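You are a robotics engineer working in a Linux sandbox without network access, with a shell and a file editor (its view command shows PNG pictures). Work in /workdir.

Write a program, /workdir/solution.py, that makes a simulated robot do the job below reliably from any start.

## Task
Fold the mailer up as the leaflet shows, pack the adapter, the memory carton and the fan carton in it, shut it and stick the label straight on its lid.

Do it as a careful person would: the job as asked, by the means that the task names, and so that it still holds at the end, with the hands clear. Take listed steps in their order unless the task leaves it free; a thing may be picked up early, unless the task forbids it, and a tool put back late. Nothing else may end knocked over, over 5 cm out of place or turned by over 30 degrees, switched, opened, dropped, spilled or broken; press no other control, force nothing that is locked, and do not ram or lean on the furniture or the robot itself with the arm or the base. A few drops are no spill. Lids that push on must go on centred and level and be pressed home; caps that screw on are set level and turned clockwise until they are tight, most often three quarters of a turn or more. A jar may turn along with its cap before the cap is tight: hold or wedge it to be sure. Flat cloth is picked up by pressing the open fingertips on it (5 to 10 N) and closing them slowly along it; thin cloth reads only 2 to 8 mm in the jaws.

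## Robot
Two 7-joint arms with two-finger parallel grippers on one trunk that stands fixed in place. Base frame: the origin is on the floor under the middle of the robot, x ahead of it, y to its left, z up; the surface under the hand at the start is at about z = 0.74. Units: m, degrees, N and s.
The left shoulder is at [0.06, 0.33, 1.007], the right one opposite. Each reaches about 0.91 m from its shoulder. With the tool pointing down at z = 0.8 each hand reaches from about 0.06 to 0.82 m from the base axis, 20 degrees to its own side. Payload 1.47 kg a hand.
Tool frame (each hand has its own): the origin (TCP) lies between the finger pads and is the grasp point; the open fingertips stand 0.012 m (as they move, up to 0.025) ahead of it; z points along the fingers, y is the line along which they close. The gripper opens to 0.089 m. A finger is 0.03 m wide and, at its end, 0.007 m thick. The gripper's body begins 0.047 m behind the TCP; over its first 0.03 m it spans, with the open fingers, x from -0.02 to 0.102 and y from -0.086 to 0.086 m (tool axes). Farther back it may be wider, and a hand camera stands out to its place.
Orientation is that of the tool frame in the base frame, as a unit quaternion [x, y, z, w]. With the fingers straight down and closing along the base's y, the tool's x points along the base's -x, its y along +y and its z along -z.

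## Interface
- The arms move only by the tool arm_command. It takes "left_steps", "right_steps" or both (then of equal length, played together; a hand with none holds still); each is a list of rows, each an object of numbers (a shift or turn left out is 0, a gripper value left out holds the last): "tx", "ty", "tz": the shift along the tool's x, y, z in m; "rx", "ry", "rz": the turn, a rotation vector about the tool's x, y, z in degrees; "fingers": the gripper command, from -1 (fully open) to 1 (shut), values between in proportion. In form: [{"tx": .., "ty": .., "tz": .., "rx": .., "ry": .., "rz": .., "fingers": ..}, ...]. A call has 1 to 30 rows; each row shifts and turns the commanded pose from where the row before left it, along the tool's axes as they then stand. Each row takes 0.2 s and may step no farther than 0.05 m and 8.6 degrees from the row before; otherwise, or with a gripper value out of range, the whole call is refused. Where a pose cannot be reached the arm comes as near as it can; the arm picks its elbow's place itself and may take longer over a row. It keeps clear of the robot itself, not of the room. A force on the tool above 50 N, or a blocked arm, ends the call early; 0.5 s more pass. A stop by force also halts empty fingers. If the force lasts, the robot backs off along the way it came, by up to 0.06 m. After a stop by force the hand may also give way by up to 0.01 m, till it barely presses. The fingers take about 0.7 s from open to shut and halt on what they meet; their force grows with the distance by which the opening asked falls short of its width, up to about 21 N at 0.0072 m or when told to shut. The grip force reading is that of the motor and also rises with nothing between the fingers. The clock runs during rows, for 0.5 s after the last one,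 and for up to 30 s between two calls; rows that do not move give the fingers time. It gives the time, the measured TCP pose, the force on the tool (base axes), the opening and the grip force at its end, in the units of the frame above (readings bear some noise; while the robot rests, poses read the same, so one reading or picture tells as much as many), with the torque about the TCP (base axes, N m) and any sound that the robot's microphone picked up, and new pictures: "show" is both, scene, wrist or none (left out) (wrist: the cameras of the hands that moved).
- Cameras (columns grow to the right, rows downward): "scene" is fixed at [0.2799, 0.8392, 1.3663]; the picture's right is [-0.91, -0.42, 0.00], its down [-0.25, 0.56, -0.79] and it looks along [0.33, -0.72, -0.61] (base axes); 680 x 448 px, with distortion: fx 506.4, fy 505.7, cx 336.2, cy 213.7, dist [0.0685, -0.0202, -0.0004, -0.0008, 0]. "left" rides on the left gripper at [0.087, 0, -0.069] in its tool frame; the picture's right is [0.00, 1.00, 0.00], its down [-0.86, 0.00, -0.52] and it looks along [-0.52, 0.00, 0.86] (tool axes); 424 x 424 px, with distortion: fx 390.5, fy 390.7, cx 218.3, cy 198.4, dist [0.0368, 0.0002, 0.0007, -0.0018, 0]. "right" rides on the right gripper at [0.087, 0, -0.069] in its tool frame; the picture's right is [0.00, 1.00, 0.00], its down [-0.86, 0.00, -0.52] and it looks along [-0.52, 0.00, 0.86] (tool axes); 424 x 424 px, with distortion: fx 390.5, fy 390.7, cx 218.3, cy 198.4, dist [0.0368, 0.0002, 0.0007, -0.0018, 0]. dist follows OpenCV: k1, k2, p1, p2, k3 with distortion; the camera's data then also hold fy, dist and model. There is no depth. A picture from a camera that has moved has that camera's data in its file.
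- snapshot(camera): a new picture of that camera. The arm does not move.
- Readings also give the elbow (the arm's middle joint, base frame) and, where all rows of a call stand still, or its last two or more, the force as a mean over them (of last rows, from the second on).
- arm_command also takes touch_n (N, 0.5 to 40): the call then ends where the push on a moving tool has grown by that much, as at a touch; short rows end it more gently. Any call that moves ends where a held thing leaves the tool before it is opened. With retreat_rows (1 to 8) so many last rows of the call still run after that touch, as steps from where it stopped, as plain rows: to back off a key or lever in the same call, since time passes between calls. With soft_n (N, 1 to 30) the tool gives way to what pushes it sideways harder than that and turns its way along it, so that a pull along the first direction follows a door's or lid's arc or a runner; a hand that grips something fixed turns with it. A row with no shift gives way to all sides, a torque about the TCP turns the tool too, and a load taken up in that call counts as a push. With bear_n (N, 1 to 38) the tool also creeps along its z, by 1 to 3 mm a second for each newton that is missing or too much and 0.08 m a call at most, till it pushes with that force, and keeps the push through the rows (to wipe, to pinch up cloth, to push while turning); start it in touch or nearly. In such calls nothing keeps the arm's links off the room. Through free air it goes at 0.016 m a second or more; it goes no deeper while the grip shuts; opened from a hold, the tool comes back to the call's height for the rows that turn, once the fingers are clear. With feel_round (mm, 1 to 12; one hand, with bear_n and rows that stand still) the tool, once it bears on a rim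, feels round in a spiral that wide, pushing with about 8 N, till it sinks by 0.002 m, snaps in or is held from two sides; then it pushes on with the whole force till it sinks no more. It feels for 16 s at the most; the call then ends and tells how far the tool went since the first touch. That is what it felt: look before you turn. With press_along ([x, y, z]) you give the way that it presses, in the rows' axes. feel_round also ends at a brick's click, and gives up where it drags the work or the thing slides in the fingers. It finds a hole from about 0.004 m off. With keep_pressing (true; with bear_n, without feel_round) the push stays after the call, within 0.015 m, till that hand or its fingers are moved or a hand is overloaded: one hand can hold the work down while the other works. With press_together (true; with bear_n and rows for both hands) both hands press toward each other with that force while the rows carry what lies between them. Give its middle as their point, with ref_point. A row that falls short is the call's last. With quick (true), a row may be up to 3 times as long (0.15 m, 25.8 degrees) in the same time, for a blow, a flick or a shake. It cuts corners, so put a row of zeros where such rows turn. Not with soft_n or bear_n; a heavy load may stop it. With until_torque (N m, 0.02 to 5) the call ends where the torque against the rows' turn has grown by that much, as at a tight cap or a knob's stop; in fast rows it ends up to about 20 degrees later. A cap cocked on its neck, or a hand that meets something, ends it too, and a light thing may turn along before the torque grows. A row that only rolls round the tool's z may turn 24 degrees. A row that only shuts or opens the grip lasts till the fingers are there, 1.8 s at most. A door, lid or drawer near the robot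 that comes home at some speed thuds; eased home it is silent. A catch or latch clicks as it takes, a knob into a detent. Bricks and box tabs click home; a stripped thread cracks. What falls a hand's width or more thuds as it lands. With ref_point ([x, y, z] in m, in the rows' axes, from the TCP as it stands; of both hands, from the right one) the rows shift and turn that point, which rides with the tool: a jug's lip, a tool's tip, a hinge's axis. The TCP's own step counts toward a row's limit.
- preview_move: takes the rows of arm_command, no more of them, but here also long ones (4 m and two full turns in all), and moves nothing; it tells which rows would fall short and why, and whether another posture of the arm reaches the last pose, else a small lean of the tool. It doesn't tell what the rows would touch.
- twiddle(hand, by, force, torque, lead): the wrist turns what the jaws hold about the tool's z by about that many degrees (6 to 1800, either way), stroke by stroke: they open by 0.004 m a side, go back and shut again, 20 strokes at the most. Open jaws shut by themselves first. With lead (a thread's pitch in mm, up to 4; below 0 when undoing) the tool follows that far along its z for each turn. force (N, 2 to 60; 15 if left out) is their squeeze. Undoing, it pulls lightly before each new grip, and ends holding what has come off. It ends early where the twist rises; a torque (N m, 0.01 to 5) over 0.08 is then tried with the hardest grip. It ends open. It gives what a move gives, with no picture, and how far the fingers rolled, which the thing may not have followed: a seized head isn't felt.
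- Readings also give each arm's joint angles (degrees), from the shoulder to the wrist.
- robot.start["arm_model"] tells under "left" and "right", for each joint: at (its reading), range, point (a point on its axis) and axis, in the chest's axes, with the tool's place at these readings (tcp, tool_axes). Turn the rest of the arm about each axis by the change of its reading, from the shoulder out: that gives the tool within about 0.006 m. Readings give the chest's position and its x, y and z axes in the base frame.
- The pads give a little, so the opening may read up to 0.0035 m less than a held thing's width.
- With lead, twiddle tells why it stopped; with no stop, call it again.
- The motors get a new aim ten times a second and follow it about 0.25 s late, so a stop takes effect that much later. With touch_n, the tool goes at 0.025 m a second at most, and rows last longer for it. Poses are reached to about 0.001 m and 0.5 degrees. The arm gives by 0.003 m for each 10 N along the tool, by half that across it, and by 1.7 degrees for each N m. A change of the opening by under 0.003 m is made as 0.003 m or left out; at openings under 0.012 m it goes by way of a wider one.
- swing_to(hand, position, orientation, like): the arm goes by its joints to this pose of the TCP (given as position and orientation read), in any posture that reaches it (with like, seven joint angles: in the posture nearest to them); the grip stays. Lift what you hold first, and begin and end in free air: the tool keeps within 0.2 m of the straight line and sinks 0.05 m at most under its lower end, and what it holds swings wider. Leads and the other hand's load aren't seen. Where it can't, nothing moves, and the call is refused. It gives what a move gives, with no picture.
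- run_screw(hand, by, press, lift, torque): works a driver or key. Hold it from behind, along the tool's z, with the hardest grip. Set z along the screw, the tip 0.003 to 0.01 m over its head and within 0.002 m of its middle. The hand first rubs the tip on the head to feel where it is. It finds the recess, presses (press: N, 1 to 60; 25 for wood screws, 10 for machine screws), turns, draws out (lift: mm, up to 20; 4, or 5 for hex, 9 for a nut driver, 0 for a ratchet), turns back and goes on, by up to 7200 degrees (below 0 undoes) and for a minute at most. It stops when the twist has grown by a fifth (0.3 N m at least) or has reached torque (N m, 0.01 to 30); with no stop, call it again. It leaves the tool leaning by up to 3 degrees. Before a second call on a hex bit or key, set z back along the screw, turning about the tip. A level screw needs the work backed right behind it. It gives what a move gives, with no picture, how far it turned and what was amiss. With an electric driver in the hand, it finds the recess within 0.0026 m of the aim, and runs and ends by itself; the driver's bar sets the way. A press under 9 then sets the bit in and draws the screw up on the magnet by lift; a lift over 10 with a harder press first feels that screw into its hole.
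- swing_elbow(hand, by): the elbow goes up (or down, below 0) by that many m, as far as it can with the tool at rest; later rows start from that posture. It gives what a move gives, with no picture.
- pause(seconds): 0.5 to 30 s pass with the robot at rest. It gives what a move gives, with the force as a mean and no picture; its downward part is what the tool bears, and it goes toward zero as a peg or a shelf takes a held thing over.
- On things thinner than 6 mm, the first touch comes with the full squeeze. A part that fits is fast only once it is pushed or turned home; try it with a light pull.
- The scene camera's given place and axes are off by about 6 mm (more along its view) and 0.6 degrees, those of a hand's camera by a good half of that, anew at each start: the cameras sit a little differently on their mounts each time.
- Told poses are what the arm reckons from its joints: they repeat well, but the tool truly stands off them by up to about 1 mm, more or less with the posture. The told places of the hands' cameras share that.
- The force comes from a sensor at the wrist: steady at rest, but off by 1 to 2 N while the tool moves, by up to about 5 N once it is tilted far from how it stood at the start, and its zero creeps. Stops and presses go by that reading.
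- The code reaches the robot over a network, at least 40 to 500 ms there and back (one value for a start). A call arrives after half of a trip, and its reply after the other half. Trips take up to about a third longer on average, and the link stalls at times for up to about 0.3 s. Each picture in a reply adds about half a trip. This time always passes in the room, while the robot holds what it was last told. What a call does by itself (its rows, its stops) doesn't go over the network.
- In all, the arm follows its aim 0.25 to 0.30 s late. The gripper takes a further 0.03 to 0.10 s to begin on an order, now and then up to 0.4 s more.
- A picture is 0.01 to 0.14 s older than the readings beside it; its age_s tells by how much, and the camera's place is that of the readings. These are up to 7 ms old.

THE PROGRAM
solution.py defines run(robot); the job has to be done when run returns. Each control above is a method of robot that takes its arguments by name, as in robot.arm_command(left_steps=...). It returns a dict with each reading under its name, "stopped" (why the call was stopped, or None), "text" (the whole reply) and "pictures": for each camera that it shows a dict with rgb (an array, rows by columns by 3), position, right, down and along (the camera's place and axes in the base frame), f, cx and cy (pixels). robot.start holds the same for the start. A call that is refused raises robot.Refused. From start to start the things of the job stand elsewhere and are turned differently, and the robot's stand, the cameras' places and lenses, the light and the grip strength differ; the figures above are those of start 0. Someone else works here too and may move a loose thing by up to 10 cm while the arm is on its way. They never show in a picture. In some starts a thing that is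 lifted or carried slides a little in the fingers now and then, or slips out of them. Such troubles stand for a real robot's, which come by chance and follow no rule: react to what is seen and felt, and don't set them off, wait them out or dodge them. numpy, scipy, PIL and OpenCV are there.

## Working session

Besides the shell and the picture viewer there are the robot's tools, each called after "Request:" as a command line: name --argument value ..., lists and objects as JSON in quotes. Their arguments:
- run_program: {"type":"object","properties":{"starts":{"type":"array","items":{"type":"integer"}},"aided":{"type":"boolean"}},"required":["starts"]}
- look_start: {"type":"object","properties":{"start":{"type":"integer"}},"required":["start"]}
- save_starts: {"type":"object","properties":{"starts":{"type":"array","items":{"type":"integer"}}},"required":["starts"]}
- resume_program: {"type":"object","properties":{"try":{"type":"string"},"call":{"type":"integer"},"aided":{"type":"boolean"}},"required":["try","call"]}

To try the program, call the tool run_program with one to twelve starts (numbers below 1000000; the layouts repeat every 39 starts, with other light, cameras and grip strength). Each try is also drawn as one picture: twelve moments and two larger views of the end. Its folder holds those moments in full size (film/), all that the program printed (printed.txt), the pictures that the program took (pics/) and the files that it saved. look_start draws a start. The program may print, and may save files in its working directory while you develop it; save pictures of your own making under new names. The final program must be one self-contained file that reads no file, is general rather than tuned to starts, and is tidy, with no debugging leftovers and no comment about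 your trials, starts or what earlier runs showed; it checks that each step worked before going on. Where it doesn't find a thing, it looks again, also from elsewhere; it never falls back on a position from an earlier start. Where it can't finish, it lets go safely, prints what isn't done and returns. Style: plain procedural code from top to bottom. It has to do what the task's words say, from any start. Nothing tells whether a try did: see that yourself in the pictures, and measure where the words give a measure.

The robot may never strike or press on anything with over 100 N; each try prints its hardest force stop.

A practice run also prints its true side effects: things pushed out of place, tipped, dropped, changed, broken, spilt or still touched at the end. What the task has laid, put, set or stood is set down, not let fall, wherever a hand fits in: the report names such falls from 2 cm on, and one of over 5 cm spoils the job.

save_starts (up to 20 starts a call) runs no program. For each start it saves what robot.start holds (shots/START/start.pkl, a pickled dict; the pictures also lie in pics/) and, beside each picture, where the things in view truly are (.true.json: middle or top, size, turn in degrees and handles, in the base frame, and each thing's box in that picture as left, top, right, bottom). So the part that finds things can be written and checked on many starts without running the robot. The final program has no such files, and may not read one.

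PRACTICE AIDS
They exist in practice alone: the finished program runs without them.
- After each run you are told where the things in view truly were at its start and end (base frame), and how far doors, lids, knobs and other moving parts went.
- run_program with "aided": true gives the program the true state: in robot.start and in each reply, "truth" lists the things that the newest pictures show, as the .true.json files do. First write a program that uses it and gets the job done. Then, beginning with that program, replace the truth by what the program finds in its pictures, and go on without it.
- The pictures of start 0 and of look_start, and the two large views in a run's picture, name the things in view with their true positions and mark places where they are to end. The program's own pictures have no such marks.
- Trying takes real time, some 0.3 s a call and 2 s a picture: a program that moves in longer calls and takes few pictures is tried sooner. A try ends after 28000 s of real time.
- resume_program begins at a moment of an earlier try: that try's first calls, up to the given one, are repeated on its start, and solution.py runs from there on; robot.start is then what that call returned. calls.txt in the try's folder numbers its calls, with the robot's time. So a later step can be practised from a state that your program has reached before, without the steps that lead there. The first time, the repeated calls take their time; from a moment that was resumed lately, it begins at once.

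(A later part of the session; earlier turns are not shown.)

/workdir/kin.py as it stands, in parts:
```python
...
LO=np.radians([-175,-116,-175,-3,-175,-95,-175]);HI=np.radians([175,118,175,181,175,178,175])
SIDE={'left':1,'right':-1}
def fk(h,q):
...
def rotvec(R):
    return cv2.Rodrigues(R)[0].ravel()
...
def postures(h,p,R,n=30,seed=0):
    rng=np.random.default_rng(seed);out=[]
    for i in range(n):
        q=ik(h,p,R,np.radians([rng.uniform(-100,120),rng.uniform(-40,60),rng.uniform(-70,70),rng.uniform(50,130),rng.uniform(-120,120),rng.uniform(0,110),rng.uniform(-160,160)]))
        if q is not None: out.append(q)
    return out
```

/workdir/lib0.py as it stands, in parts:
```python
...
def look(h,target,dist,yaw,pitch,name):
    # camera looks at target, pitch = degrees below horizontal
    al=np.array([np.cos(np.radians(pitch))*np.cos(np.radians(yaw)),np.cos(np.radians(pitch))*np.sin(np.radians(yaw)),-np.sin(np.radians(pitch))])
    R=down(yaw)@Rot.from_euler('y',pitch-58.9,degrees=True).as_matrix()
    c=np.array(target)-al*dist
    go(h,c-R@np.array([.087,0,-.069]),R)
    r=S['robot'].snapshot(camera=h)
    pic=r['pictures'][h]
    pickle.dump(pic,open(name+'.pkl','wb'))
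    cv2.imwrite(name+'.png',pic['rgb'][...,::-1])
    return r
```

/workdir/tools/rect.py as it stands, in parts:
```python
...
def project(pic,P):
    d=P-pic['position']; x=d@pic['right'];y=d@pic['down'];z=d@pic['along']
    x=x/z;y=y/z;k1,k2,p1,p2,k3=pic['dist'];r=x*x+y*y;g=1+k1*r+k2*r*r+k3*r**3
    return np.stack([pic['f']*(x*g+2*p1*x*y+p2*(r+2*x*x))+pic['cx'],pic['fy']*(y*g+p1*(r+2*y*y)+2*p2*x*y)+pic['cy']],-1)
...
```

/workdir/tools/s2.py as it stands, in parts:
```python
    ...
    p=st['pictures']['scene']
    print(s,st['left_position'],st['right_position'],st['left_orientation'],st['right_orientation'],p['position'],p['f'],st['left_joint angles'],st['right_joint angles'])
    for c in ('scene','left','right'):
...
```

Request:
run_program --starts '[35]'

```text
start 35: the program ran to its end; ended at 24 s after 17 calls; force stops 0; side effects: none; picture: runs/006_start35/film.png
truly, at the start (base frame, m): mailer middle [0.515, -0.001, 0.741], turned -88.0 degrees; adapter middle [0.61, 0.336, 0.758], turned -87.0 degrees; mailer inside top [0.519, 0.0, 0.743], turned -88.0 degrees; memory carton middle [0.534, 0.332, 0.754], turned -87.0 degrees; fan carton middle [0.453, 0.327, 0.755], turned -87.0 degrees; label middle [0.628, -0.253, 0.815], turned -58.0 degrees; mailer right front ear middle [0.429, -0.119, 0.741], turned to -0.0 degrees (shut 90.0, open 0.0); mailer right outer wall middle [0.518, -0.126, 0.741], turned to -0.0 degrees (shut 90.0, open 0.0); mailer right wall top middle [0.52, -0.16, 0.741], turned to 0.0 degrees (shut 90.0, open 0.0); mailer right inner wall middle [0.521, -0.195, 0.741], turned to 0.0 degrees (shut 90.0, open 0.0); mailer front wall middle [0.425, -0.003, 0.741], turned to 0.0 degrees (shut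 90.0, open 0.0); mailer right back ear middle [0.607, -0.114, 0.741], turned to 0.0 degrees (shut 90.0, open 0.0); label feeder middle [0.66, -0.234, 0.777], turned -58.0 degrees; mailer back wall middle [0.605, 0.002, 0.741], turned to -0.0 degrees (shut 90.0, open 0.0); mailer left inner wall middle [0.509, 0.193, 0.741], turned to 0.0 degrees (shut 90.0, open 0.0); mailer left wall top middle [0.51, 0.159, 0.741], turned to 0.0 degrees (shut 90.0, open 0.0)
truly, at the end (base frame, m): mailer middle [0.515, -0.001, 0.741], turned -88.0 degrees; adapter middle [0.61, 0.336, 0.758], turned -87.0 degrees; mailer inside top [0.519, 0.0, 0.743], turned -88.0 degrees; memory carton middle [0.534, 0.332, 0.754], turned -87.0 degrees; fan carton middle [0.453, 0.327, 0.755], turned -87.0 degrees; label middle [0.628, -0.253, 0.815], turned -58.0 degrees; mailer front wall middle [0.425, -0.003, 0.741], turned to 0.0 degrees (shut 90.0, open 0.0); mailer left front ear middle [0.422, 0.113, 0.741], turned to -0.0 degrees (shut 90.0, open 0.0); mailer left outer wall middle [0.511, 0.124, 0.741], turned to -0.0 degrees (shut 90.0, open 0.0); mailer right front ear middle [0.429, -0.119, 0.741], turned to -0.0 degrees (shut 90.0, open 0.0); mailer left wall top middle [0.51, 0.159, 0.741], turned to 0.0 degrees (shut 90.0, open 0.0); mailer right outer wall middle [0.518, -0.126, 0.741], turned to -0.0 degrees (shut 90.0, open 0.0); mailer left inner wall middle [0.509, 0.193, 0.741], turned to 0.0 degrees (shut 90.0, open 0.0); mailer back wall middle [0.605, 0.002, 0.741], turned to -0.0 degrees (shut 90.0, open 0.0); mailer left back ear middle [0.6, 0.118, 0.741], turned to 0.0 degrees (shut 90.0, open 0.0); mailer right wall top middle [0.52, -0.16, 0.741], turned to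 0.0 degrees (shut 90.0, open 0.0)
truly, parts that move: mailer right front ear turns from 90 (shut) to 0 (open) degrees: -0 at the start, -0 to -0 on the way, -0 at the end; mailer right outer wall turns from 90 (shut) to 0 (open) degrees: -0 at the start, -0 to -0 on the way, -0 at the end; mailer right wall top turns from 90 (shut) to 0 (open) degrees: 0 at the start, 0 to 0 on the way, 0 at the end; mailer right inner wall turns from 90 (shut) to 0 (open) degrees: 0 at the start, 0 to 0 on the way, 0 at the end; mailer front wall turns from 90 (shut) to 0 (open) degrees: 0 at the start, 0 to 0 on the way, 0 at the end; mailer right back ear turns from 90 (shut) to 0 (open) degrees: 0 at the start, 0 to 0 on the way, 0 at the end; mailer back wall turns from 90 (shut) to 0 (open) degrees: -0 at the start, -0 to -0 on the way, -0 at the end; mailer left inner wall turns from 90 (shut) to 0 (open) degrees: 0 at the start, 0 to 0 on the way, 0 at the end
left err [-0.0013  0.     -0.0005] 0.3 None [-0.1, -0.1, 0.3] [66.3, -36.5, -38.9, 109.4, -22.2, 99.4, -150.4]
[ 27. -17.  27. 123. -21.  55.  64.] [27.9, -16.6, 26.5, 122.7, -21.3, 55.5, 64.4] 6.4
[-21.  28.  41. 137. 100.  68. -73.] [-20.9, 27.8, 41.1, 136.4, 99.8, 67.6, -72.6] 9.4
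0.0887
0.044
0.0
[-25.  30.  46. 137.  99.  65.  17.] [-24.2, 29.3, 44.6, 136.5, 98.8, 65.9, 16.9] 17.8
0.0887
0.0444
0.0
```

```bash
cd /workdir; cat > tools/grip.py <<'E'
import pickle,numpy as np,cv2,sys
sys.path.insert(0,'tools')
from rect import project
from scipy.spatial.transform import Rotation as Rot
ims=[]
for i in range(6):
    r=pickle.load(open(f'runs/006_start35/r{i}.pkl','rb'));pic=r['pictures']['left']
    p=np.array(r['right_position']);R=Rot.from_quat(r['right_orientation']).as_matrix()
    k=3
    U,Z=np.meshgrid(np.arange(-90*k,110*k)/k,np.arange(-190*k,40*k)/k)
    up=R.T@[0,0,1]; a=1 if abs(up[1])>.5 else 0
    L=np.zeros(U.shape+(3,));L[...,2]=Z;L[...,1-a]=U
    L[...,a]=np.sign(up[a])*(15 if a==0 else 0)
    uv=project(pic,p+L/1000@R.T).astype(np.float32)
    out=cv2.remap(pic['rgb'][...,::-1],uv[...,0],uv[...,1],cv2.INTER_CUBIC)
    out=(255*(out/255.)**.5).astype(np.uint8);o2=out.copy()
    for x in range(-90,110,10): cv2.line(o2,((x+90)*k,0),((x+90)*k,2000),(255,0,0) if x%50 else (0,0,255),1)
    for y in range(-190,40,10): cv2.line(o2,(0,(190+y)*k),(2000,(190+y)*k),(255,0,0) if y%50 else (0,0,255),1)
    out=cv2.addWeighted(out,.7,o2,.3,0);cv2.putText(out,'xy'[1-a],(5,20),0,.7,(0,255,255),2)
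    ims.append(out)
cv2.imwrite('v/a.png',np.vstack([np.hstack(ims[:3]),np.hstack(ims[3:])]))
E
python3 tools/grip.py
```

```text
(no output)
```

View /workdir/v/a.png

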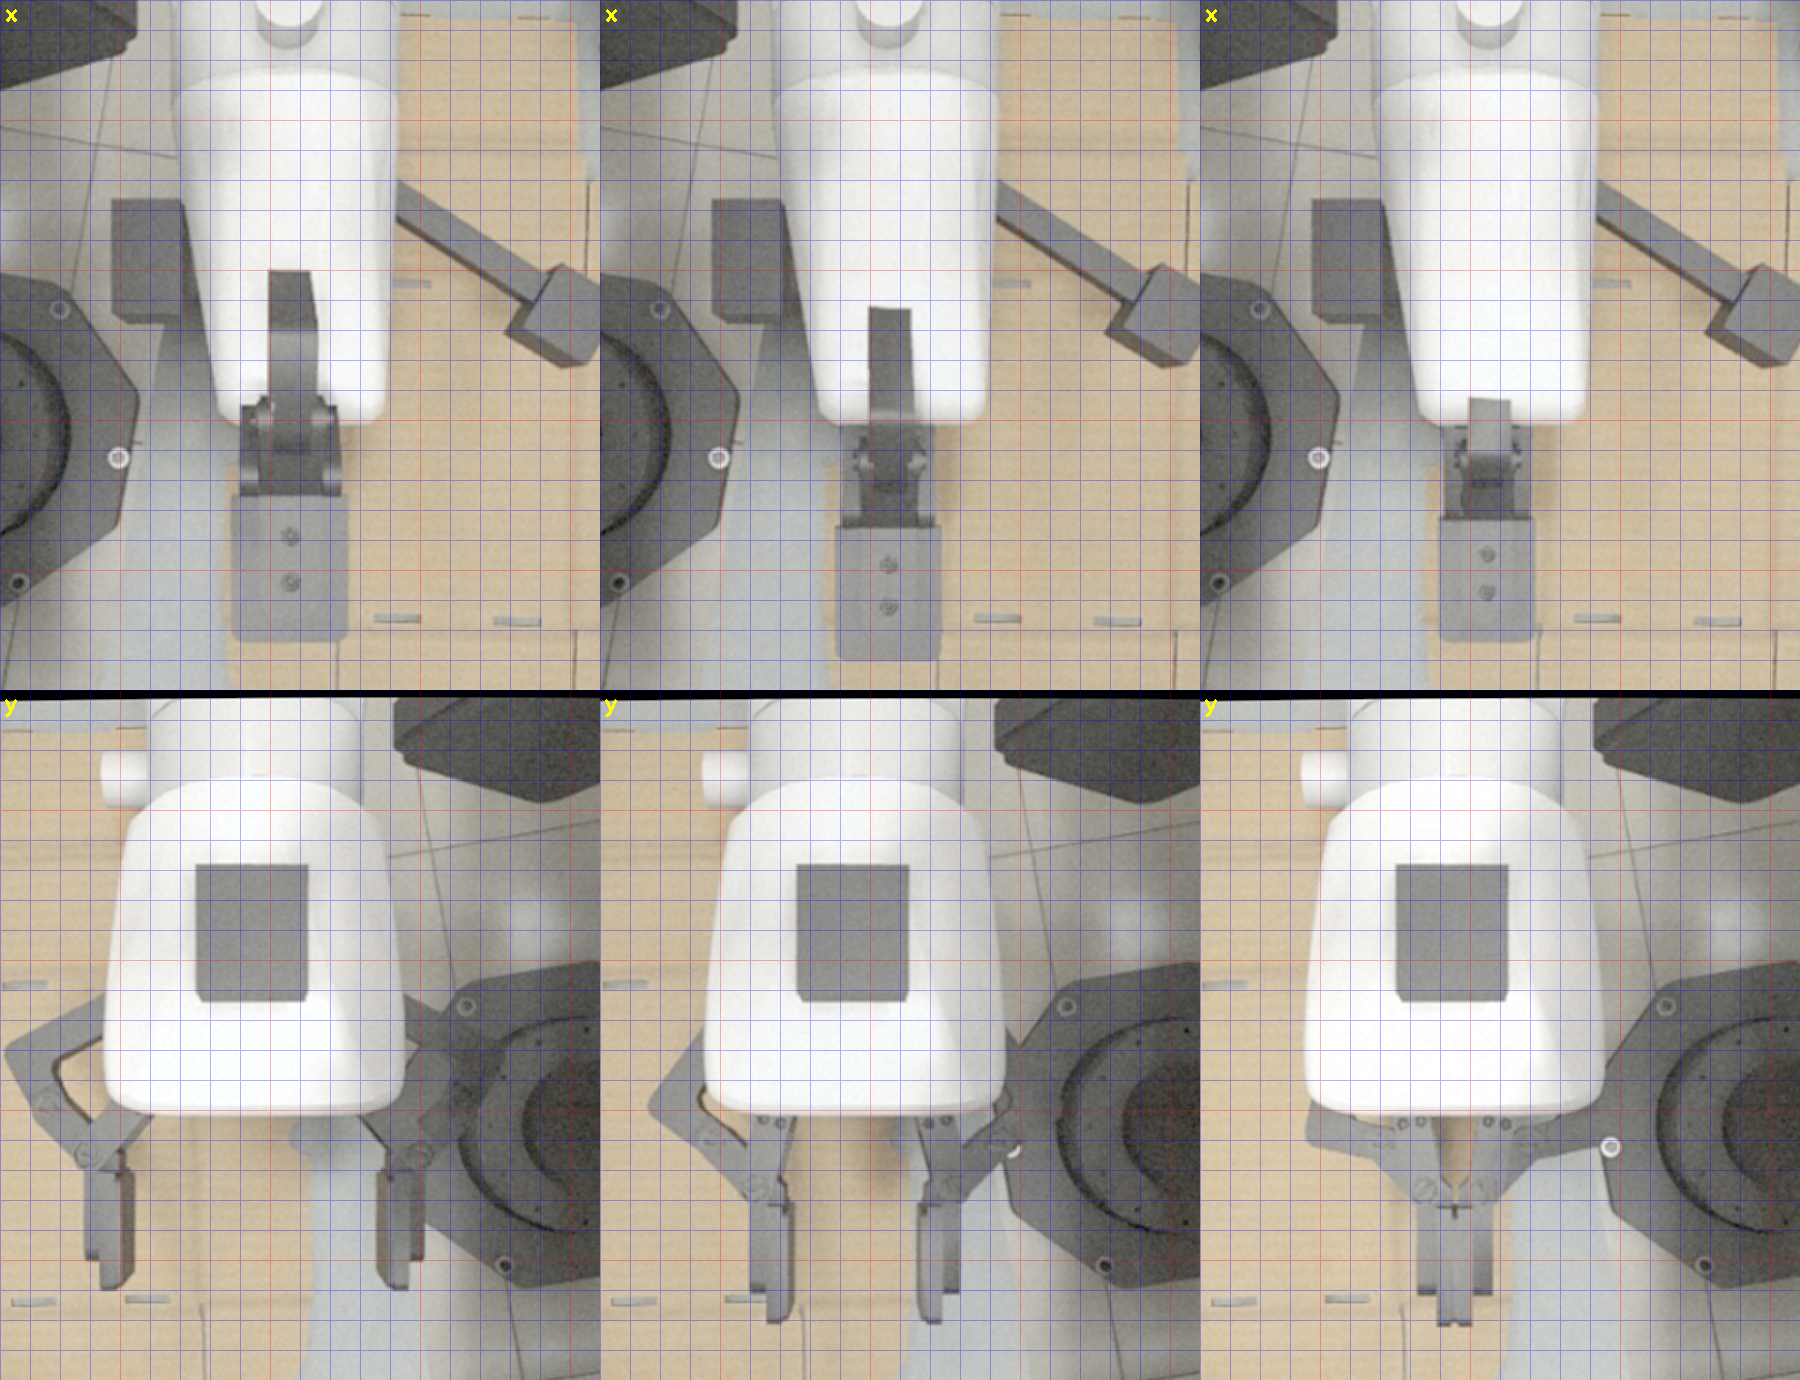

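```bash
cd /workdir; cat > lib1.py <<'E'
import numpy as np, cv2, json, pickle
from scipy.spatial.transform import Rotation as Rot
np.set_printoptions(precision=1, suppress=True, linewidth=200)
S={'cmd':{}}
E
cat kin.py >> lib1.py; cat >> lib1.py <<'E'
TIP=23.5
def unit(v): v=np.array(v,float); return v/np.linalg.norm(v)
def rot(ax,deg): return cv2.Rodrigues(unit(ax)*np.radians(deg))[0]
X,Y,Z=np.eye(3)
def ori(z,x):
    z=unit(z);x=unit(np.array(x,float)-z*np.dot(x,z));return np.stack([x,np.cross(z,x),z],1)
def meas(h):
    r=S['r']; return np.array(r[h+'_position']), Rot.from_quat(r[h+'_orientation']).as_matrix()
def toB(t,R):
    Rb=S['MR']@R; return S['Mo']+S['MR']@np.array(t,float)/1000-Rb[:,2]*TIP/1000,Rb
def toM(p,Rb):
    return (p+Rb[:,2]*TIP/1000-S['Mo'])@S['MR']*1000,S['MR'].T@Rb
def tip(h): return toM(*meas(h))[0]
def ctip(h): return toM(*S['cmd'][h])
def force(h): return np.array(S['r'][h+'_contact_force'])@S['MR']
def set_frame(c,yaw):
    S['Mo']=np.array([c[0],c[1],.74]);S['MR']=rot(Z,yaw)
def init(robot):
    S['robot']=robot;S['r']=robot.start
    for h in SIDE: S['cmd'][h]=meas(h)
    if 'truth' in robot.start: frame_truth(robot.start)
def frame_truth(r):
    T={t['name']:t for t in r['truth']}
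    if 'mailer' in T: set_frame(T['mailer']['centre'],T['mailer']['yaw'])
def rows_for(h,way,step,turn):
    p,R=S['cmd'][h];rows=[]
    for w in way:
        t0,R0=toM(p,R);t1=np.array(w[0],float);R1=w[1] if w[1] is not None else R0;f=w[2] if len(w)>2 else None
        rv=rotvec(R0.T@R1);a=np.degrees(np.linalg.norm(rv))
        n=max(1,int(np.ceil(max(np.linalg.norm(t1-t0)/step,a/turn)-1e-6)))
        for i in range(1,n+1):
            pn,Rn=toB(t0+(t1-t0)*i/n,R0@cv2.Rodrigues(rv*i/n)[0])
            row=dict(zip(('tx','ty','tz','rx','ry','rz'),map(float,np.r_[R.T@(pn-p),np.degrees(rotvec(R.T@Rn))])))
            if f is not None: row['fingers']=f
            rows.append(row);p,R=pn,Rn
    return rows,(p,R)
def report(h,tag=''):
    r=S['r'];print(f"{tag} t={r['clock']} {h} tip",tip(h),'err',tip(h)-ctip(h)[0],'ang %.1f'%np.degrees(np.linalg.norm(rotvec(meas(h)[1].T@S['cmd'][h][1]))),'F',force(h),'w %.1f'%(r[h+'_width']*1000),r['stopped'] or '',r.get('sound',''))
def path(h,way,step=35,turn=8,tag='',**kw):
    rows,end=rows_for(h,way,step,turn)
    for i in range(0,len(rows),30):
        S['r']=r=S['robot'].arm_command(**{h+'_steps':rows[i:i+30]},**kw)
        if r['stopped']: break
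    S['cmd'][h]=meas(h) if r['stopped'] else end
    report(h,tag)
    return r
def go(h,t,R=None,f=None,**kw): return path(h,[(t,R,f)],**kw)
def grip(h,f,n=1):
    S['r']=S['robot'].arm_command(**{h+'_steps':[dict(fingers=f)]*n});report(h,'grip')
def swing(h,t,R):
    p,Rb=toB(t,R);qs=postures(h,p,Rb)
    q=min(qs,key=lambda q:np.sum(((2*q-LO-HI)/(HI-LO))**6)-5*fk(h,q)[3][3][2])
    S['r']=S['robot'].swing_to(hand=h,position=list(map(float,p)),orientation=Rot.from_matrix(Rb).as_quat().tolist(),like=np.degrees(q).tolist())
    S['cmd'][h]=(p,Rb);report(h,'swing');print('    q',S['r'][h+'_joint angles'])
def angles(r,tag=''):
    o=[]
    for t in r.get('truth',[]):
        if 'now' in t: o.append(''.join(w[0] for w in t['name'].split()[1:]).upper()+'=%.0f'%t['now'])
        if t['name']=='mailer': m=((np.array(t['centre'])-S['Mo'])@S['MR']*1000,t['yaw'],t['tilt'])
    print('   ',tag,'ANG',' '.join(sorted(o)),m)
def snap(cam='scene',tag=''):
    r=S['robot'].snapshot(camera=cam);angles(r,tag)
    S['n']=S.get('n',0)+1
    cv2.imwrite(f"s{S['n']:02d}_{tag}.png",r['pictures'][cam]['rgb'][...,::-1]);return r
E
cat > tools/sheet.py <<'E'
import sys,glob,cv2,numpy as np,os
d=sys.argv[1] if len(sys.argv)>1 and sys.argv[1]!='-' else sorted(glob.glob('runs/*'))[-1]
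fs=sorted(glob.glob(d+'/s[0-9]*.png'))
if len(sys.argv)>2: fs=fs[eval('slice('+sys.argv[2]+')')]
cols=int(sys.argv[3]) if len(sys.argv)>3 else 3
ims=[]
for f in fs:
    im=cv2.imread(f);im=cv2.resize(im,None,fx=380/im.shape[0],fy=380/im.shape[0],interpolation=cv2.INTER_AREA)
    im=(255*(im/255.)**.8).astype(np.uint8)
    cv2.putText(im,os.path.basename(f)[:-4],(5,20),0,.6,(0,255,255),2);ims.append(im)
W=max(i.shape[1] for i in ims);ims=[np.pad(i,((0,0),(0,W-i.shape[1]),(0,0))) for i in ims]
while len(ims)%cols: ims.append(ims[0]*0)
cv2.imwrite('v/a.png',np.vstack([np.hstack(ims[i:i+cols]) for i in range(0,len(ims),cols)]))
E
cat lib1.py > solution.py; cat >> solution.py <<'E'
def run(robot):
    init(robot)
    Rr=ori([-.5,0,-1],[0,1,0])
    grip('right',1);grip('left',1)
    swing('left',[-200,-50,200],ori([0,0,-1],[-1,0,0]))
    swing('right',[50,20,100],Rr)
    go('right',[50,20,20])
    r=go('right',[50,20,-5],touch_n=3);print(r['text'])
    S['r']=robot.pause(seconds=1);report('right')
    for i in range(3): go('right',ctip('right')[0]-Z)
    go('right',ctip('right')[0]);go('right',ctip('right')[0])
    Rl=ori([0,0,-1],[-1,0,0])
    go('left',[-50,-135,40],Rl);go('left',[-50,-135,1.0])
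    r=go('left',[-50,-120,1.0],touch_n=2,step=2)
    y=ctip('left')[0][1];L=62.5;off=-59-L-y
    snap()
    for a in (5,10,20,30,45,60):
        go('left',[-50,-59-(L-1)*np.cos(np.radians(a))-off,1+L*np.sin(np.radians(a))],step=3,tag=str(a));report('right');snap(tag=str(a))
    go('left',ctip('left')[0]-Y*40);snap()
E
```

```text
(no output)
```

Request:
run_program --starts '[35]' --aided true

```text
start 35: the program ran to its end; ended at 40 s after 30 calls; force stops 0; side effects: post box is still touched; picture: runs/007_start35/film.png
truly, at the start (base frame, m): mailer middle [0.515, -0.001, 0.741], turned -88.0 degrees; adapter middle [0.61, 0.336, 0.758], turned -87.0 degrees; mailer inside top [0.519, 0.0, 0.743], turned -88.0 degrees; memory carton middle [0.534, 0.332, 0.754], turned -87.0 degrees; fan carton middle [0.453, 0.327, 0.755], turned -87.0 degrees; label middle [0.628, -0.253, 0.815], turned -58.0 degrees; mailer right front ear middle [0.429, -0.119, 0.741], turned to -0.0 degrees (shut 90.0, open 0.0); mailer right outer wall middle [0.518, -0.126, 0.741], turned to -0.0 degrees (shut 90.0, open 0.0); mailer right wall top middle [0.52, -0.16, 0.741], turned to 0.0 degrees (shut 90.0, open 0.0); mailer right inner wall middle [0.521, -0.195, 0.741], turned to 0.0 degrees (shut 90.0, open 0.0); mailer front wall middle [0.425, -0.003, 0.741], turned to 0.0 degrees (shut 90.0, open 0.0); mailer right back ear middle [0.607, -0.114, 0.741], turned to 0.0 degrees (shut 90.0, open 0.0); label feeder middle [0.66, -0.234, 0.777], turned -58.0 degrees; mailer back wall middle [0.605, 0.002, 0.741], turned to -0.0 degrees (shut 90.0, open 0.0); mailer left inner wall middle [0.509, 0.193, 0.741], turned to 0.0 degrees (shut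 90.0, open 0.0); mailer left wall top middle [0.51, 0.159, 0.741], turned to 0.0 degrees (shut 90.0, open 0.0)
truly, at the end (base frame, m): mailer middle [0.516, 0.0, 0.741], turned -88.0 degrees; adapter middle [0.61, 0.336, 0.758], turned -87.0 degrees; mailer inside top [0.52, 0.0, 0.743], turned -88.0 degrees; memory carton middle [0.534, 0.332, 0.754], turned -87.0 degrees; fan carton middle [0.453, 0.327, 0.755], turned -87.0 degrees; label middle [0.628, -0.253, 0.815], turned -58.0 degrees; mailer right outer wall middle [0.52, -0.125, 0.742], turned to 0.0 degrees (shut 90.0, open 0.0); mailer right back ear middle [0.609, -0.113, 0.742], turned to 0.0 degrees (shut 90.0, open 0.0); mailer back wall middle [0.607, 0.003, 0.741], turned to -0.0 degrees (shut 90.0, open 0.0); mailer front wall middle [0.426, -0.003, 0.742], turned to 0.0 degrees (shut 90.0, open 0.0); mailer right wall top middle [0.521, -0.16, 0.742], turned to -0.0 degrees (shut 90.0, open 0.0); mailer left front ear middle [0.423, 0.113, 0.742], turned to 0.0 degrees (shut 90.0, open 0.0); mailer right front ear middle [0.431, -0.119, 0.742], turned to 0.0 degrees (shut 90.0, open 0.0); mailer right inner wall middle [0.522, -0.194, 0.742], turned to -0.0 degrees (shut 90.0, open 0.0); mailer right lid wing middle [0.7, -0.1, 0.742], turned to 0.0 degrees (shut 90.0, open 0.0); mailer lid middle [0.695, 0.006, 0.741], turned to 0.0 degrees (shut 90.0, open 0.0)
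truly, parts that move: mailer right front ear turns from 90 (shut) to 0 (open) degrees: -0 at the start, -0 to -0 on the way, 0 at the end; mailer right outer wall turns from 90 (shut) to 0 (open) degrees: -0 at the start, -0 to -0 on the way, 0 at the end; mailer right wall top turns from 90 (shut) to 0 (open) degrees: 0 at the start, 0 to 0 on the way, -0 at the end; mailer right inner wall turns from 90 (shut) to 0 (open) degrees: 0 at the start, 0 to 0 on the way, -0 at the end; mailer front wall turns from 90 (shut) to 0 (open) degrees: 0 at the start, 0 to 0 on the way, 0 at the end; mailer right back ear turns from 90 (shut) to 0 (open) degrees: 0 at the start, 0 to 0 on the way, 0 at the end; mailer back wall turns from 90 (shut) to 0 (open) degrees: -0 at the start, -0 to -0 on the way, -0 at the end; mailer left inner wall turns from 90 (shut) to 0 (open) degrees: 0 at the start, 0 to 0 on the way, 0 at the end
  
 t=24.1 left tip [ -50.  -135.1   40. ] err [-0.  -0.1  0. ] ang 0.2 F [0.2 0.2 0. ] w 0.0  
 t=25.2 left tip [ -50.1 -135.8    1.2] err [-0.1 -0.8  0.2] ang 0.4 F [0.  0.1 0.3] w 0.0  
 t=27.3 left tip [ -49.6 -124.8    3.1] err [0. 0. 0.] ang 0.0 F [-0.3  0.3  3.1] w 0.0 stopped in row 7 (left hand): the force on the tool changed by as much as was asked; the commanded pose now lies on the row's line, as far along as the tool got 
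     ANG BW=0 FW=-0 LFE=0 LOW=0 RBE=0 RFE=0 RIW=-0 RLW=0 ROW=0 RWT=-0 (array([-1.,  1.,  1.]), -88.0, 0)
5 t=28.8 left tip [ -50.6 -124.7    4. ] err [-0.6 -1.1 -2.4] ang 0.2 F [-0.3 -0.1  0.1] w 0.0  
 t=28.8 right tip [49.7 20.5  5.8] err [0.6 0.9 3. ] ang 0.0 F [-0.3 -0.2  1.5] w 0.0  
    5 ANG BW=0 FW=-0 LFE=0 LOW=0 RBE=0 RFE=0 RIW=-0 RLW=0 ROW=0 RWT=-0 (array([-1.,  1.,  1.]), -88.0, 0)
10 t=30.2 left tip [ -50.6 -123.5   10.1] err [-0.6 -0.6 -1.8] ang 0.2 F [ 0.1 -0.1  0.6] w 0.0  
 t=30.2 right tip [49.7 20.5  5.8] err [0.6 0.9 3. ] ang 0.0 F [-0.4 -0.2  1.6] w 0.0  
    10 ANG BW=0 FW=-0 LFE=0 LOW=0 RBE=0 RFE=0 RIW=-0 RLW=0 ROW=0 RWT=-0 (array([-1.,  1.,  1.]), -88.0, 0)
20 t=32.0 left tip [ -50.3 -121.2   20.2] err [-0.3 -1.1 -2.2] ang 0.2 F [-0.2  0.   0.1] w 0.0  
 t=32.0 right tip [49.7 20.5  5.8] err [0.6 0.9 3. ] ang 0.0 F [-0.3 -0.3  1.4] w 0.0  
    20 ANG BW=0 FW=-0 LFE=0 LOW=0 RBE=0 RFE=0 RIW=-0 RLW=0 ROW=0 RWT=-0 (array([-1.,  1.,  1.]), -88.0, 0)
30 t=33.8 left tip [ -50.4 -117.    30.5] err [-0.4 -1.5 -1.7] ang 0.2 F [ 0.1 -0.   0.3] w 0.0  
 t=33.8 right tip [49.7 20.5  5.8] err [0.6 0.9 3. ] ang 0.0 F [-0.4 -0.1  1.5] w 0.0  
    30 ANG BW=-0 FW=-0 LFE=0 LOW=0 RBE=0 RFE=0 RIW=-0 RLW=0 ROW=0 RWT=-0 (array([-1.,  1.,  1.]), -88.0, 0)
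45 t=36.0 left tip [ -50.2 -106.8   43.2] err [-0.2 -1.  -2. ] ang 0.2 F [ 0.2 -0.2  0.3] w 0.0  
 t=36.0 right tip [49.7 20.5  5.8] err [0.6 0.9 3. ] ang 0.0 F [-0.5 -0.3  1.4] w 0.0  
    45 ANG BW=-0 FW=-0 LFE=0 LOW=0 RBE=0 RFE=0 RIW=-0 RLW=0 ROW=0 RWT=-0 (array([-1.,  1.,  1.]), -88.0, 0)
60 t=38.3 left tip [-50.  -94.4  53.3] err [ 0.  -1.4 -1.8] ang 0.2 F [-0.1 -0.1  0.1] w 0.0  
 t=38.3 right tip [49.8 20.5  5.8] err [0.7 0.9 3. ] ang 0.0 F [-0.5 -0.3  1.4] w 0.0  
    60 ANG BW=-0 FW=-0 LFE=0 LOW=0 LWT=-0 RBE=0 RFE=0 RIW=-0 ROW=0 RWT=-0 (array([-1.,  1.,  1.]), -88.0, 0)
 t=39.7 left tip [ -51.4 -134.3   53.1] err [-1.4 -1.3 -2. ] ang 0.2 F [-0.2  0.   0.4] w 0.0  
     ANG BW=-0 FW=0 L=0 LFE=0 RBE=0 RFE=0 RIW=-0 RLW=0 ROW=0 RWT=-0 (array([-1.,  1.,  1.]), -88.0, 0)
```

```bash
cd /workdir; head -48 runs/007_start35/printed.txt | cut -c1-330; python3 tools/sheet.py
```

```text
grip t=1.5 right tip [125.3 -74.9 243.6] err [0.  0.  0.1] ang 0.0 F [ 0.   0.  -0.1] w 0.0  
grip t=3.0 left tip [-253.   -83.4  303.3] err [0.  0.1 0. ] ang 0.0 F [ 0.   0.1 -0.1] w 0.0  
swing t=9.0 left tip [-199.7  -49.7  200.4] err [0.3 0.3 0.4] ang 0.2 F [ 0.1 -0.1  0.3] w 0.0  
    q [3.7, -9.2, 14.1, 127.2, 2.5, 61.9, 108.2]
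swing t=12.8 right tip [50.2 19.9 99.4] err [ 0.2 -0.1 -0.6] ang 0.4 F [ 0.3 -0.1  0.2] w 0.0  
    q [19.1, 17.7, 3.3, 116.9, 37.2, 42.0, -6.8]
 t=14.1 right tip [49.3 20.1 20. ] err [-0.7  0.1 -0. ] ang 0.2 F [0.  0.  0.3] w 0.0  
 t=15.7 right tip [49.1 19.7  5.8] err [0. 0. 0.] ang 0.0 F [-0.  -0.2  0.8] w 0.0 stopped in row 1 (right hand): the force on the tool changed by as much as was asked; the commanded pose now lies on the row's line, as far along as the tool got 
clock: 15.7
left_position: [0.4584, 0.197, 0.964]
left_orientation: [0.697, 0.717, 0.0, -0.001]
left_contact_force: [-0.2, 0.2, 0.3]
left_torque: [-0.03, -0.03, 0.01]
left_width: 0.0
left_grasp_force: 22.1
left_joint angles: [3.8, -9.2, 14.0, 127.2, 2.5, 61.9, 108.2]
left_elbow: [0.0621, 0.3172, 1.3041]
right_position: [0.5367, -0.0599, 0.7668]
right_orientation: [0.973, 0.015, -0.004, -0.23]
right_contact_force: [-0.2, 0.0, 0.8]
right_torque: [-0.04, -0.06, -0.03]
right_width: 0.0
right_grasp_force: 23.1
right_joint angles: [17.4, 29.1, 6.8, 117.1, 44.1, 31.6, -16.3]
right_elbow: [0.2378, -0.2681, 1.2382]
right joints allow a turn about the tool's z of: [200.0, -230.0]
chest position: [-0.0002, -0.0, 1.007]
chest axes: [[1.0, 0.0, 0.0], [0.0, 1.0, 0.0], [0.0, 0.0, 1.0]]
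stopped in row 1 (right hand): the force on the tool changed by as much as was asked; the commanded pose now lies on the row's line, as far along as the tool got
 t=17.4 right tip [50.3 20.   6. ] err [1.2 0.4 0.2] ang 0.0 F [-0.2 -0.3  0.2] w 0.0  
 t=18.3 right tip [50.3 20.2  5.8] err [1.2 0.6 1. ] ang 0.0 F [-0.1 -0.5  1.7] w 0.0  
 t=19.2 right tip [50.3 20.2  5.5] err [1.2 0.6 1.7] ang 0.1 F [ 0.2 -1.5  4.2] w 0.0  
 t=20.1 right tip [49.8 20.3  5.3] err [0.7 0.7 2.5] ang 0.1 F [ 0.7 -2.3  6.1] w 0.0  
 t=21.1 right tip [49.8 20.4  5.3] err [0.7 0.8 2.5] ang 0.2 F [ 0.7 -2.3  6.1] w 0.0  
 t=22.0 right tip [49.8 20.4  5.3] err [0.7 0.8 2.5] ang 0.2 F [ 0.7 -2.3  6.1] w 0.0  
 t=24.1 left tip [ -50.  -135.1   40. ] err [-0.  -0.1  0. ] ang 0.2 F [0.2 0.2 0. ] w 0.0  
 t=25.2 left tip [ -50.1 -135.8    1.2] err [-0.1 -0.8  0.2] ang 0.4 F [0.  0.1 0.3] w 0.0  
 t=27.3 left tip [ -49.6 -124.8    3.1] err [0. 0. 0.] ang 0.0 F [-0.3  0.3  3.1] w 0.0 stopped in row 7 (left hand): the force on the tool changed by as much as was asked; the commanded pose now lies on the row's line, as far along as the tool got 
     ANG BW=0 FW=-0 LFE=0 LOW=0 RBE=0 RFE=0 RIW=-0 RLW=0 ROW=0 RWT=-0 (array([-1.,  1.,  1.]), -88.0, 0)
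5 t=28.8 left tip [ -50.6 -124.7    4. ] err [-0.6 -1.1 -2.4] ang 0.2 F [-0.3 -0.1  0.1] w 0.0  
 t=28.8 right tip [49.7 20.5  5.8] err [0.6 0.9 3. ] ang 0.0 F [-0.3 -0.2  1.5] w 0.0  
    5 ANG BW=0 FW=-0 LFE=0 LOW=0 RBE=0 RFE=0 RIW=-0 RLW=0 ROW=0 RWT=-0 (array([-1.,  1.,  1.]), -88.0, 0)
10 t=30.2 left tip [ -50.6 -123.5   10.1] err [-0.6 -0.6 -1.8] ang 0.2 F [ 0.1 -0.1  0.6] w 0.0  
 t=30.2 right tip [49.7 20.5  5.8] err [0.6 0.9 3. ] ang 0.0 F [-0.4 -0.2  1.6] w 0.0  
    10 ANG BW=0 FW=-0 LFE=0 LOW=0 RBE=0 RFE=0 RIW=-0 RLW=0 ROW=0 RWT=-0 (array([-1.,  1.,  1.]), -88.0, 0)
20 t=32.0 left tip [ -50.3 -121.2   20.2] err [-0.3 -1.1 -2.2] ang 0.2 F [-0.2  0.   0.1] w 0.0  
 t=32.0 right tip [49.7 20.5  5.8] err [0.6 0.9 3. ] ang 0.0 F [-0.3 -0.3  1.4] w 0.0  
    20 ANG BW=0 FW=-0 LFE=0 LOW=0 RBE=0 RFE=0 RIW=-0 RLW=0 ROW=0 RWT=-0 (array([-1.,  1.,  1.]), -88.0, 0)
```

View /workdir/v/a.png

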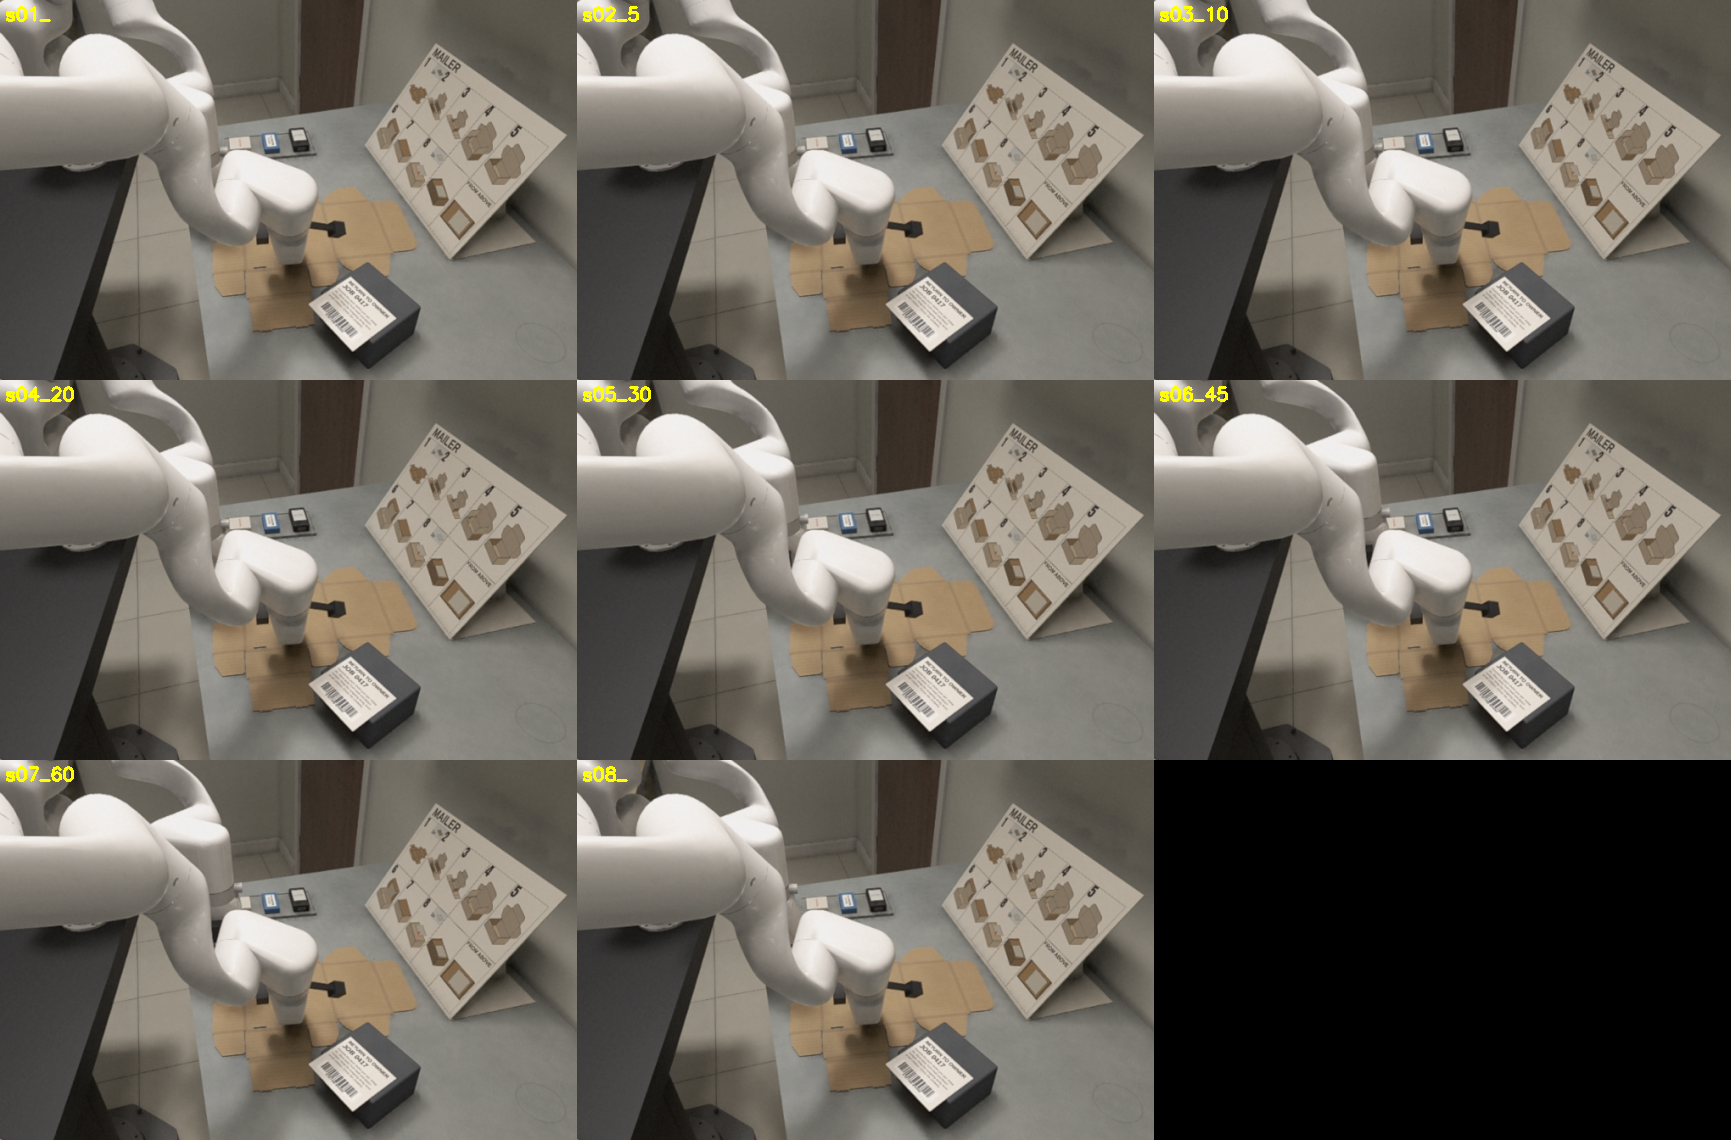

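```bash
cd /workdir; python3 - <<'E'
s=open('lib1.py').read()
s=s.replace('''    for i in range(0,len(rows),30):
        S['r']=r=S['robot'].arm_command(**{h+'_steps':rows[i:i+30]},**kw)
        if r['stopped']: break
    S['cmd'][h]=meas(h) if r['stopped'] else end
''','''    for i in range(0,len(rows),30):
        S['r']=r=S['robot'].arm_command(**{h+'_steps':rows[i:i+30]},**kw)
        if r['stopped']: break
    if r['stopped'] or 'bear_n' in kw:
        p0,R0=S['cmd'][h];p=meas(h)[0];d=end[0]-p0
        if len(way)==1 and 'touch_n' in kw and np.linalg.norm(d)>1e-5: S['cmd'][h]=(p0+d*np.dot(p-p0,d)/np.dot(d,d),R0)
        else: S['cmd'][h]=meas(h)
    else: S['cmd'][h]=end
''').replace("r['stopped'] or ''","(r['stopped'] or '')[:70]")
s+='''
def hold(h,n=10):
    S['r']=S['robot'].arm_command(**{h+'_steps':[{}]*6},bear_n=n,keep_pressing=True);report(h,'hold')
'''
open('lib1.py','w').write(s)
E
cat lib1.py > solution.py; cat >> solution.py <<'E'
def run(robot):
    init(robot)
    Rr=ori([-.3,0,-1],[0,1,0])
    grip('right',1);grip('left',1)
    swing('left',[-200,-50,200],ori([0,0,-1],[-1,0,0]))
    swing('right',[60,20,100],Rr)
    go('right',[60,20,7]);hold('right',12)
    Rl=ori([0,0,-1],[-1,0,0])
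    go('left',[-50,-133,40],Rl);go('left',[-50,-133,2.0])
    for z in (1,0,-.5,-1): go('left',[-50,-133,z])
    for y in range(-129,-121): go('left',[-50,y,-.7])
    report('right')
    y=-122;L=62.5;off=-59-L-y
    snap()
    for a in (2,5,10,20,30,45,60):
        go('left',[-50,-59-L*np.cos(np.radians(a))-off,L*np.sin(np.radians(a))],step=3,tag=str(a));report('right');snap(tag=str(a))
    go('left',ctip('left')[0]-Y*40);snap()
E
```

```text
(no output)
```

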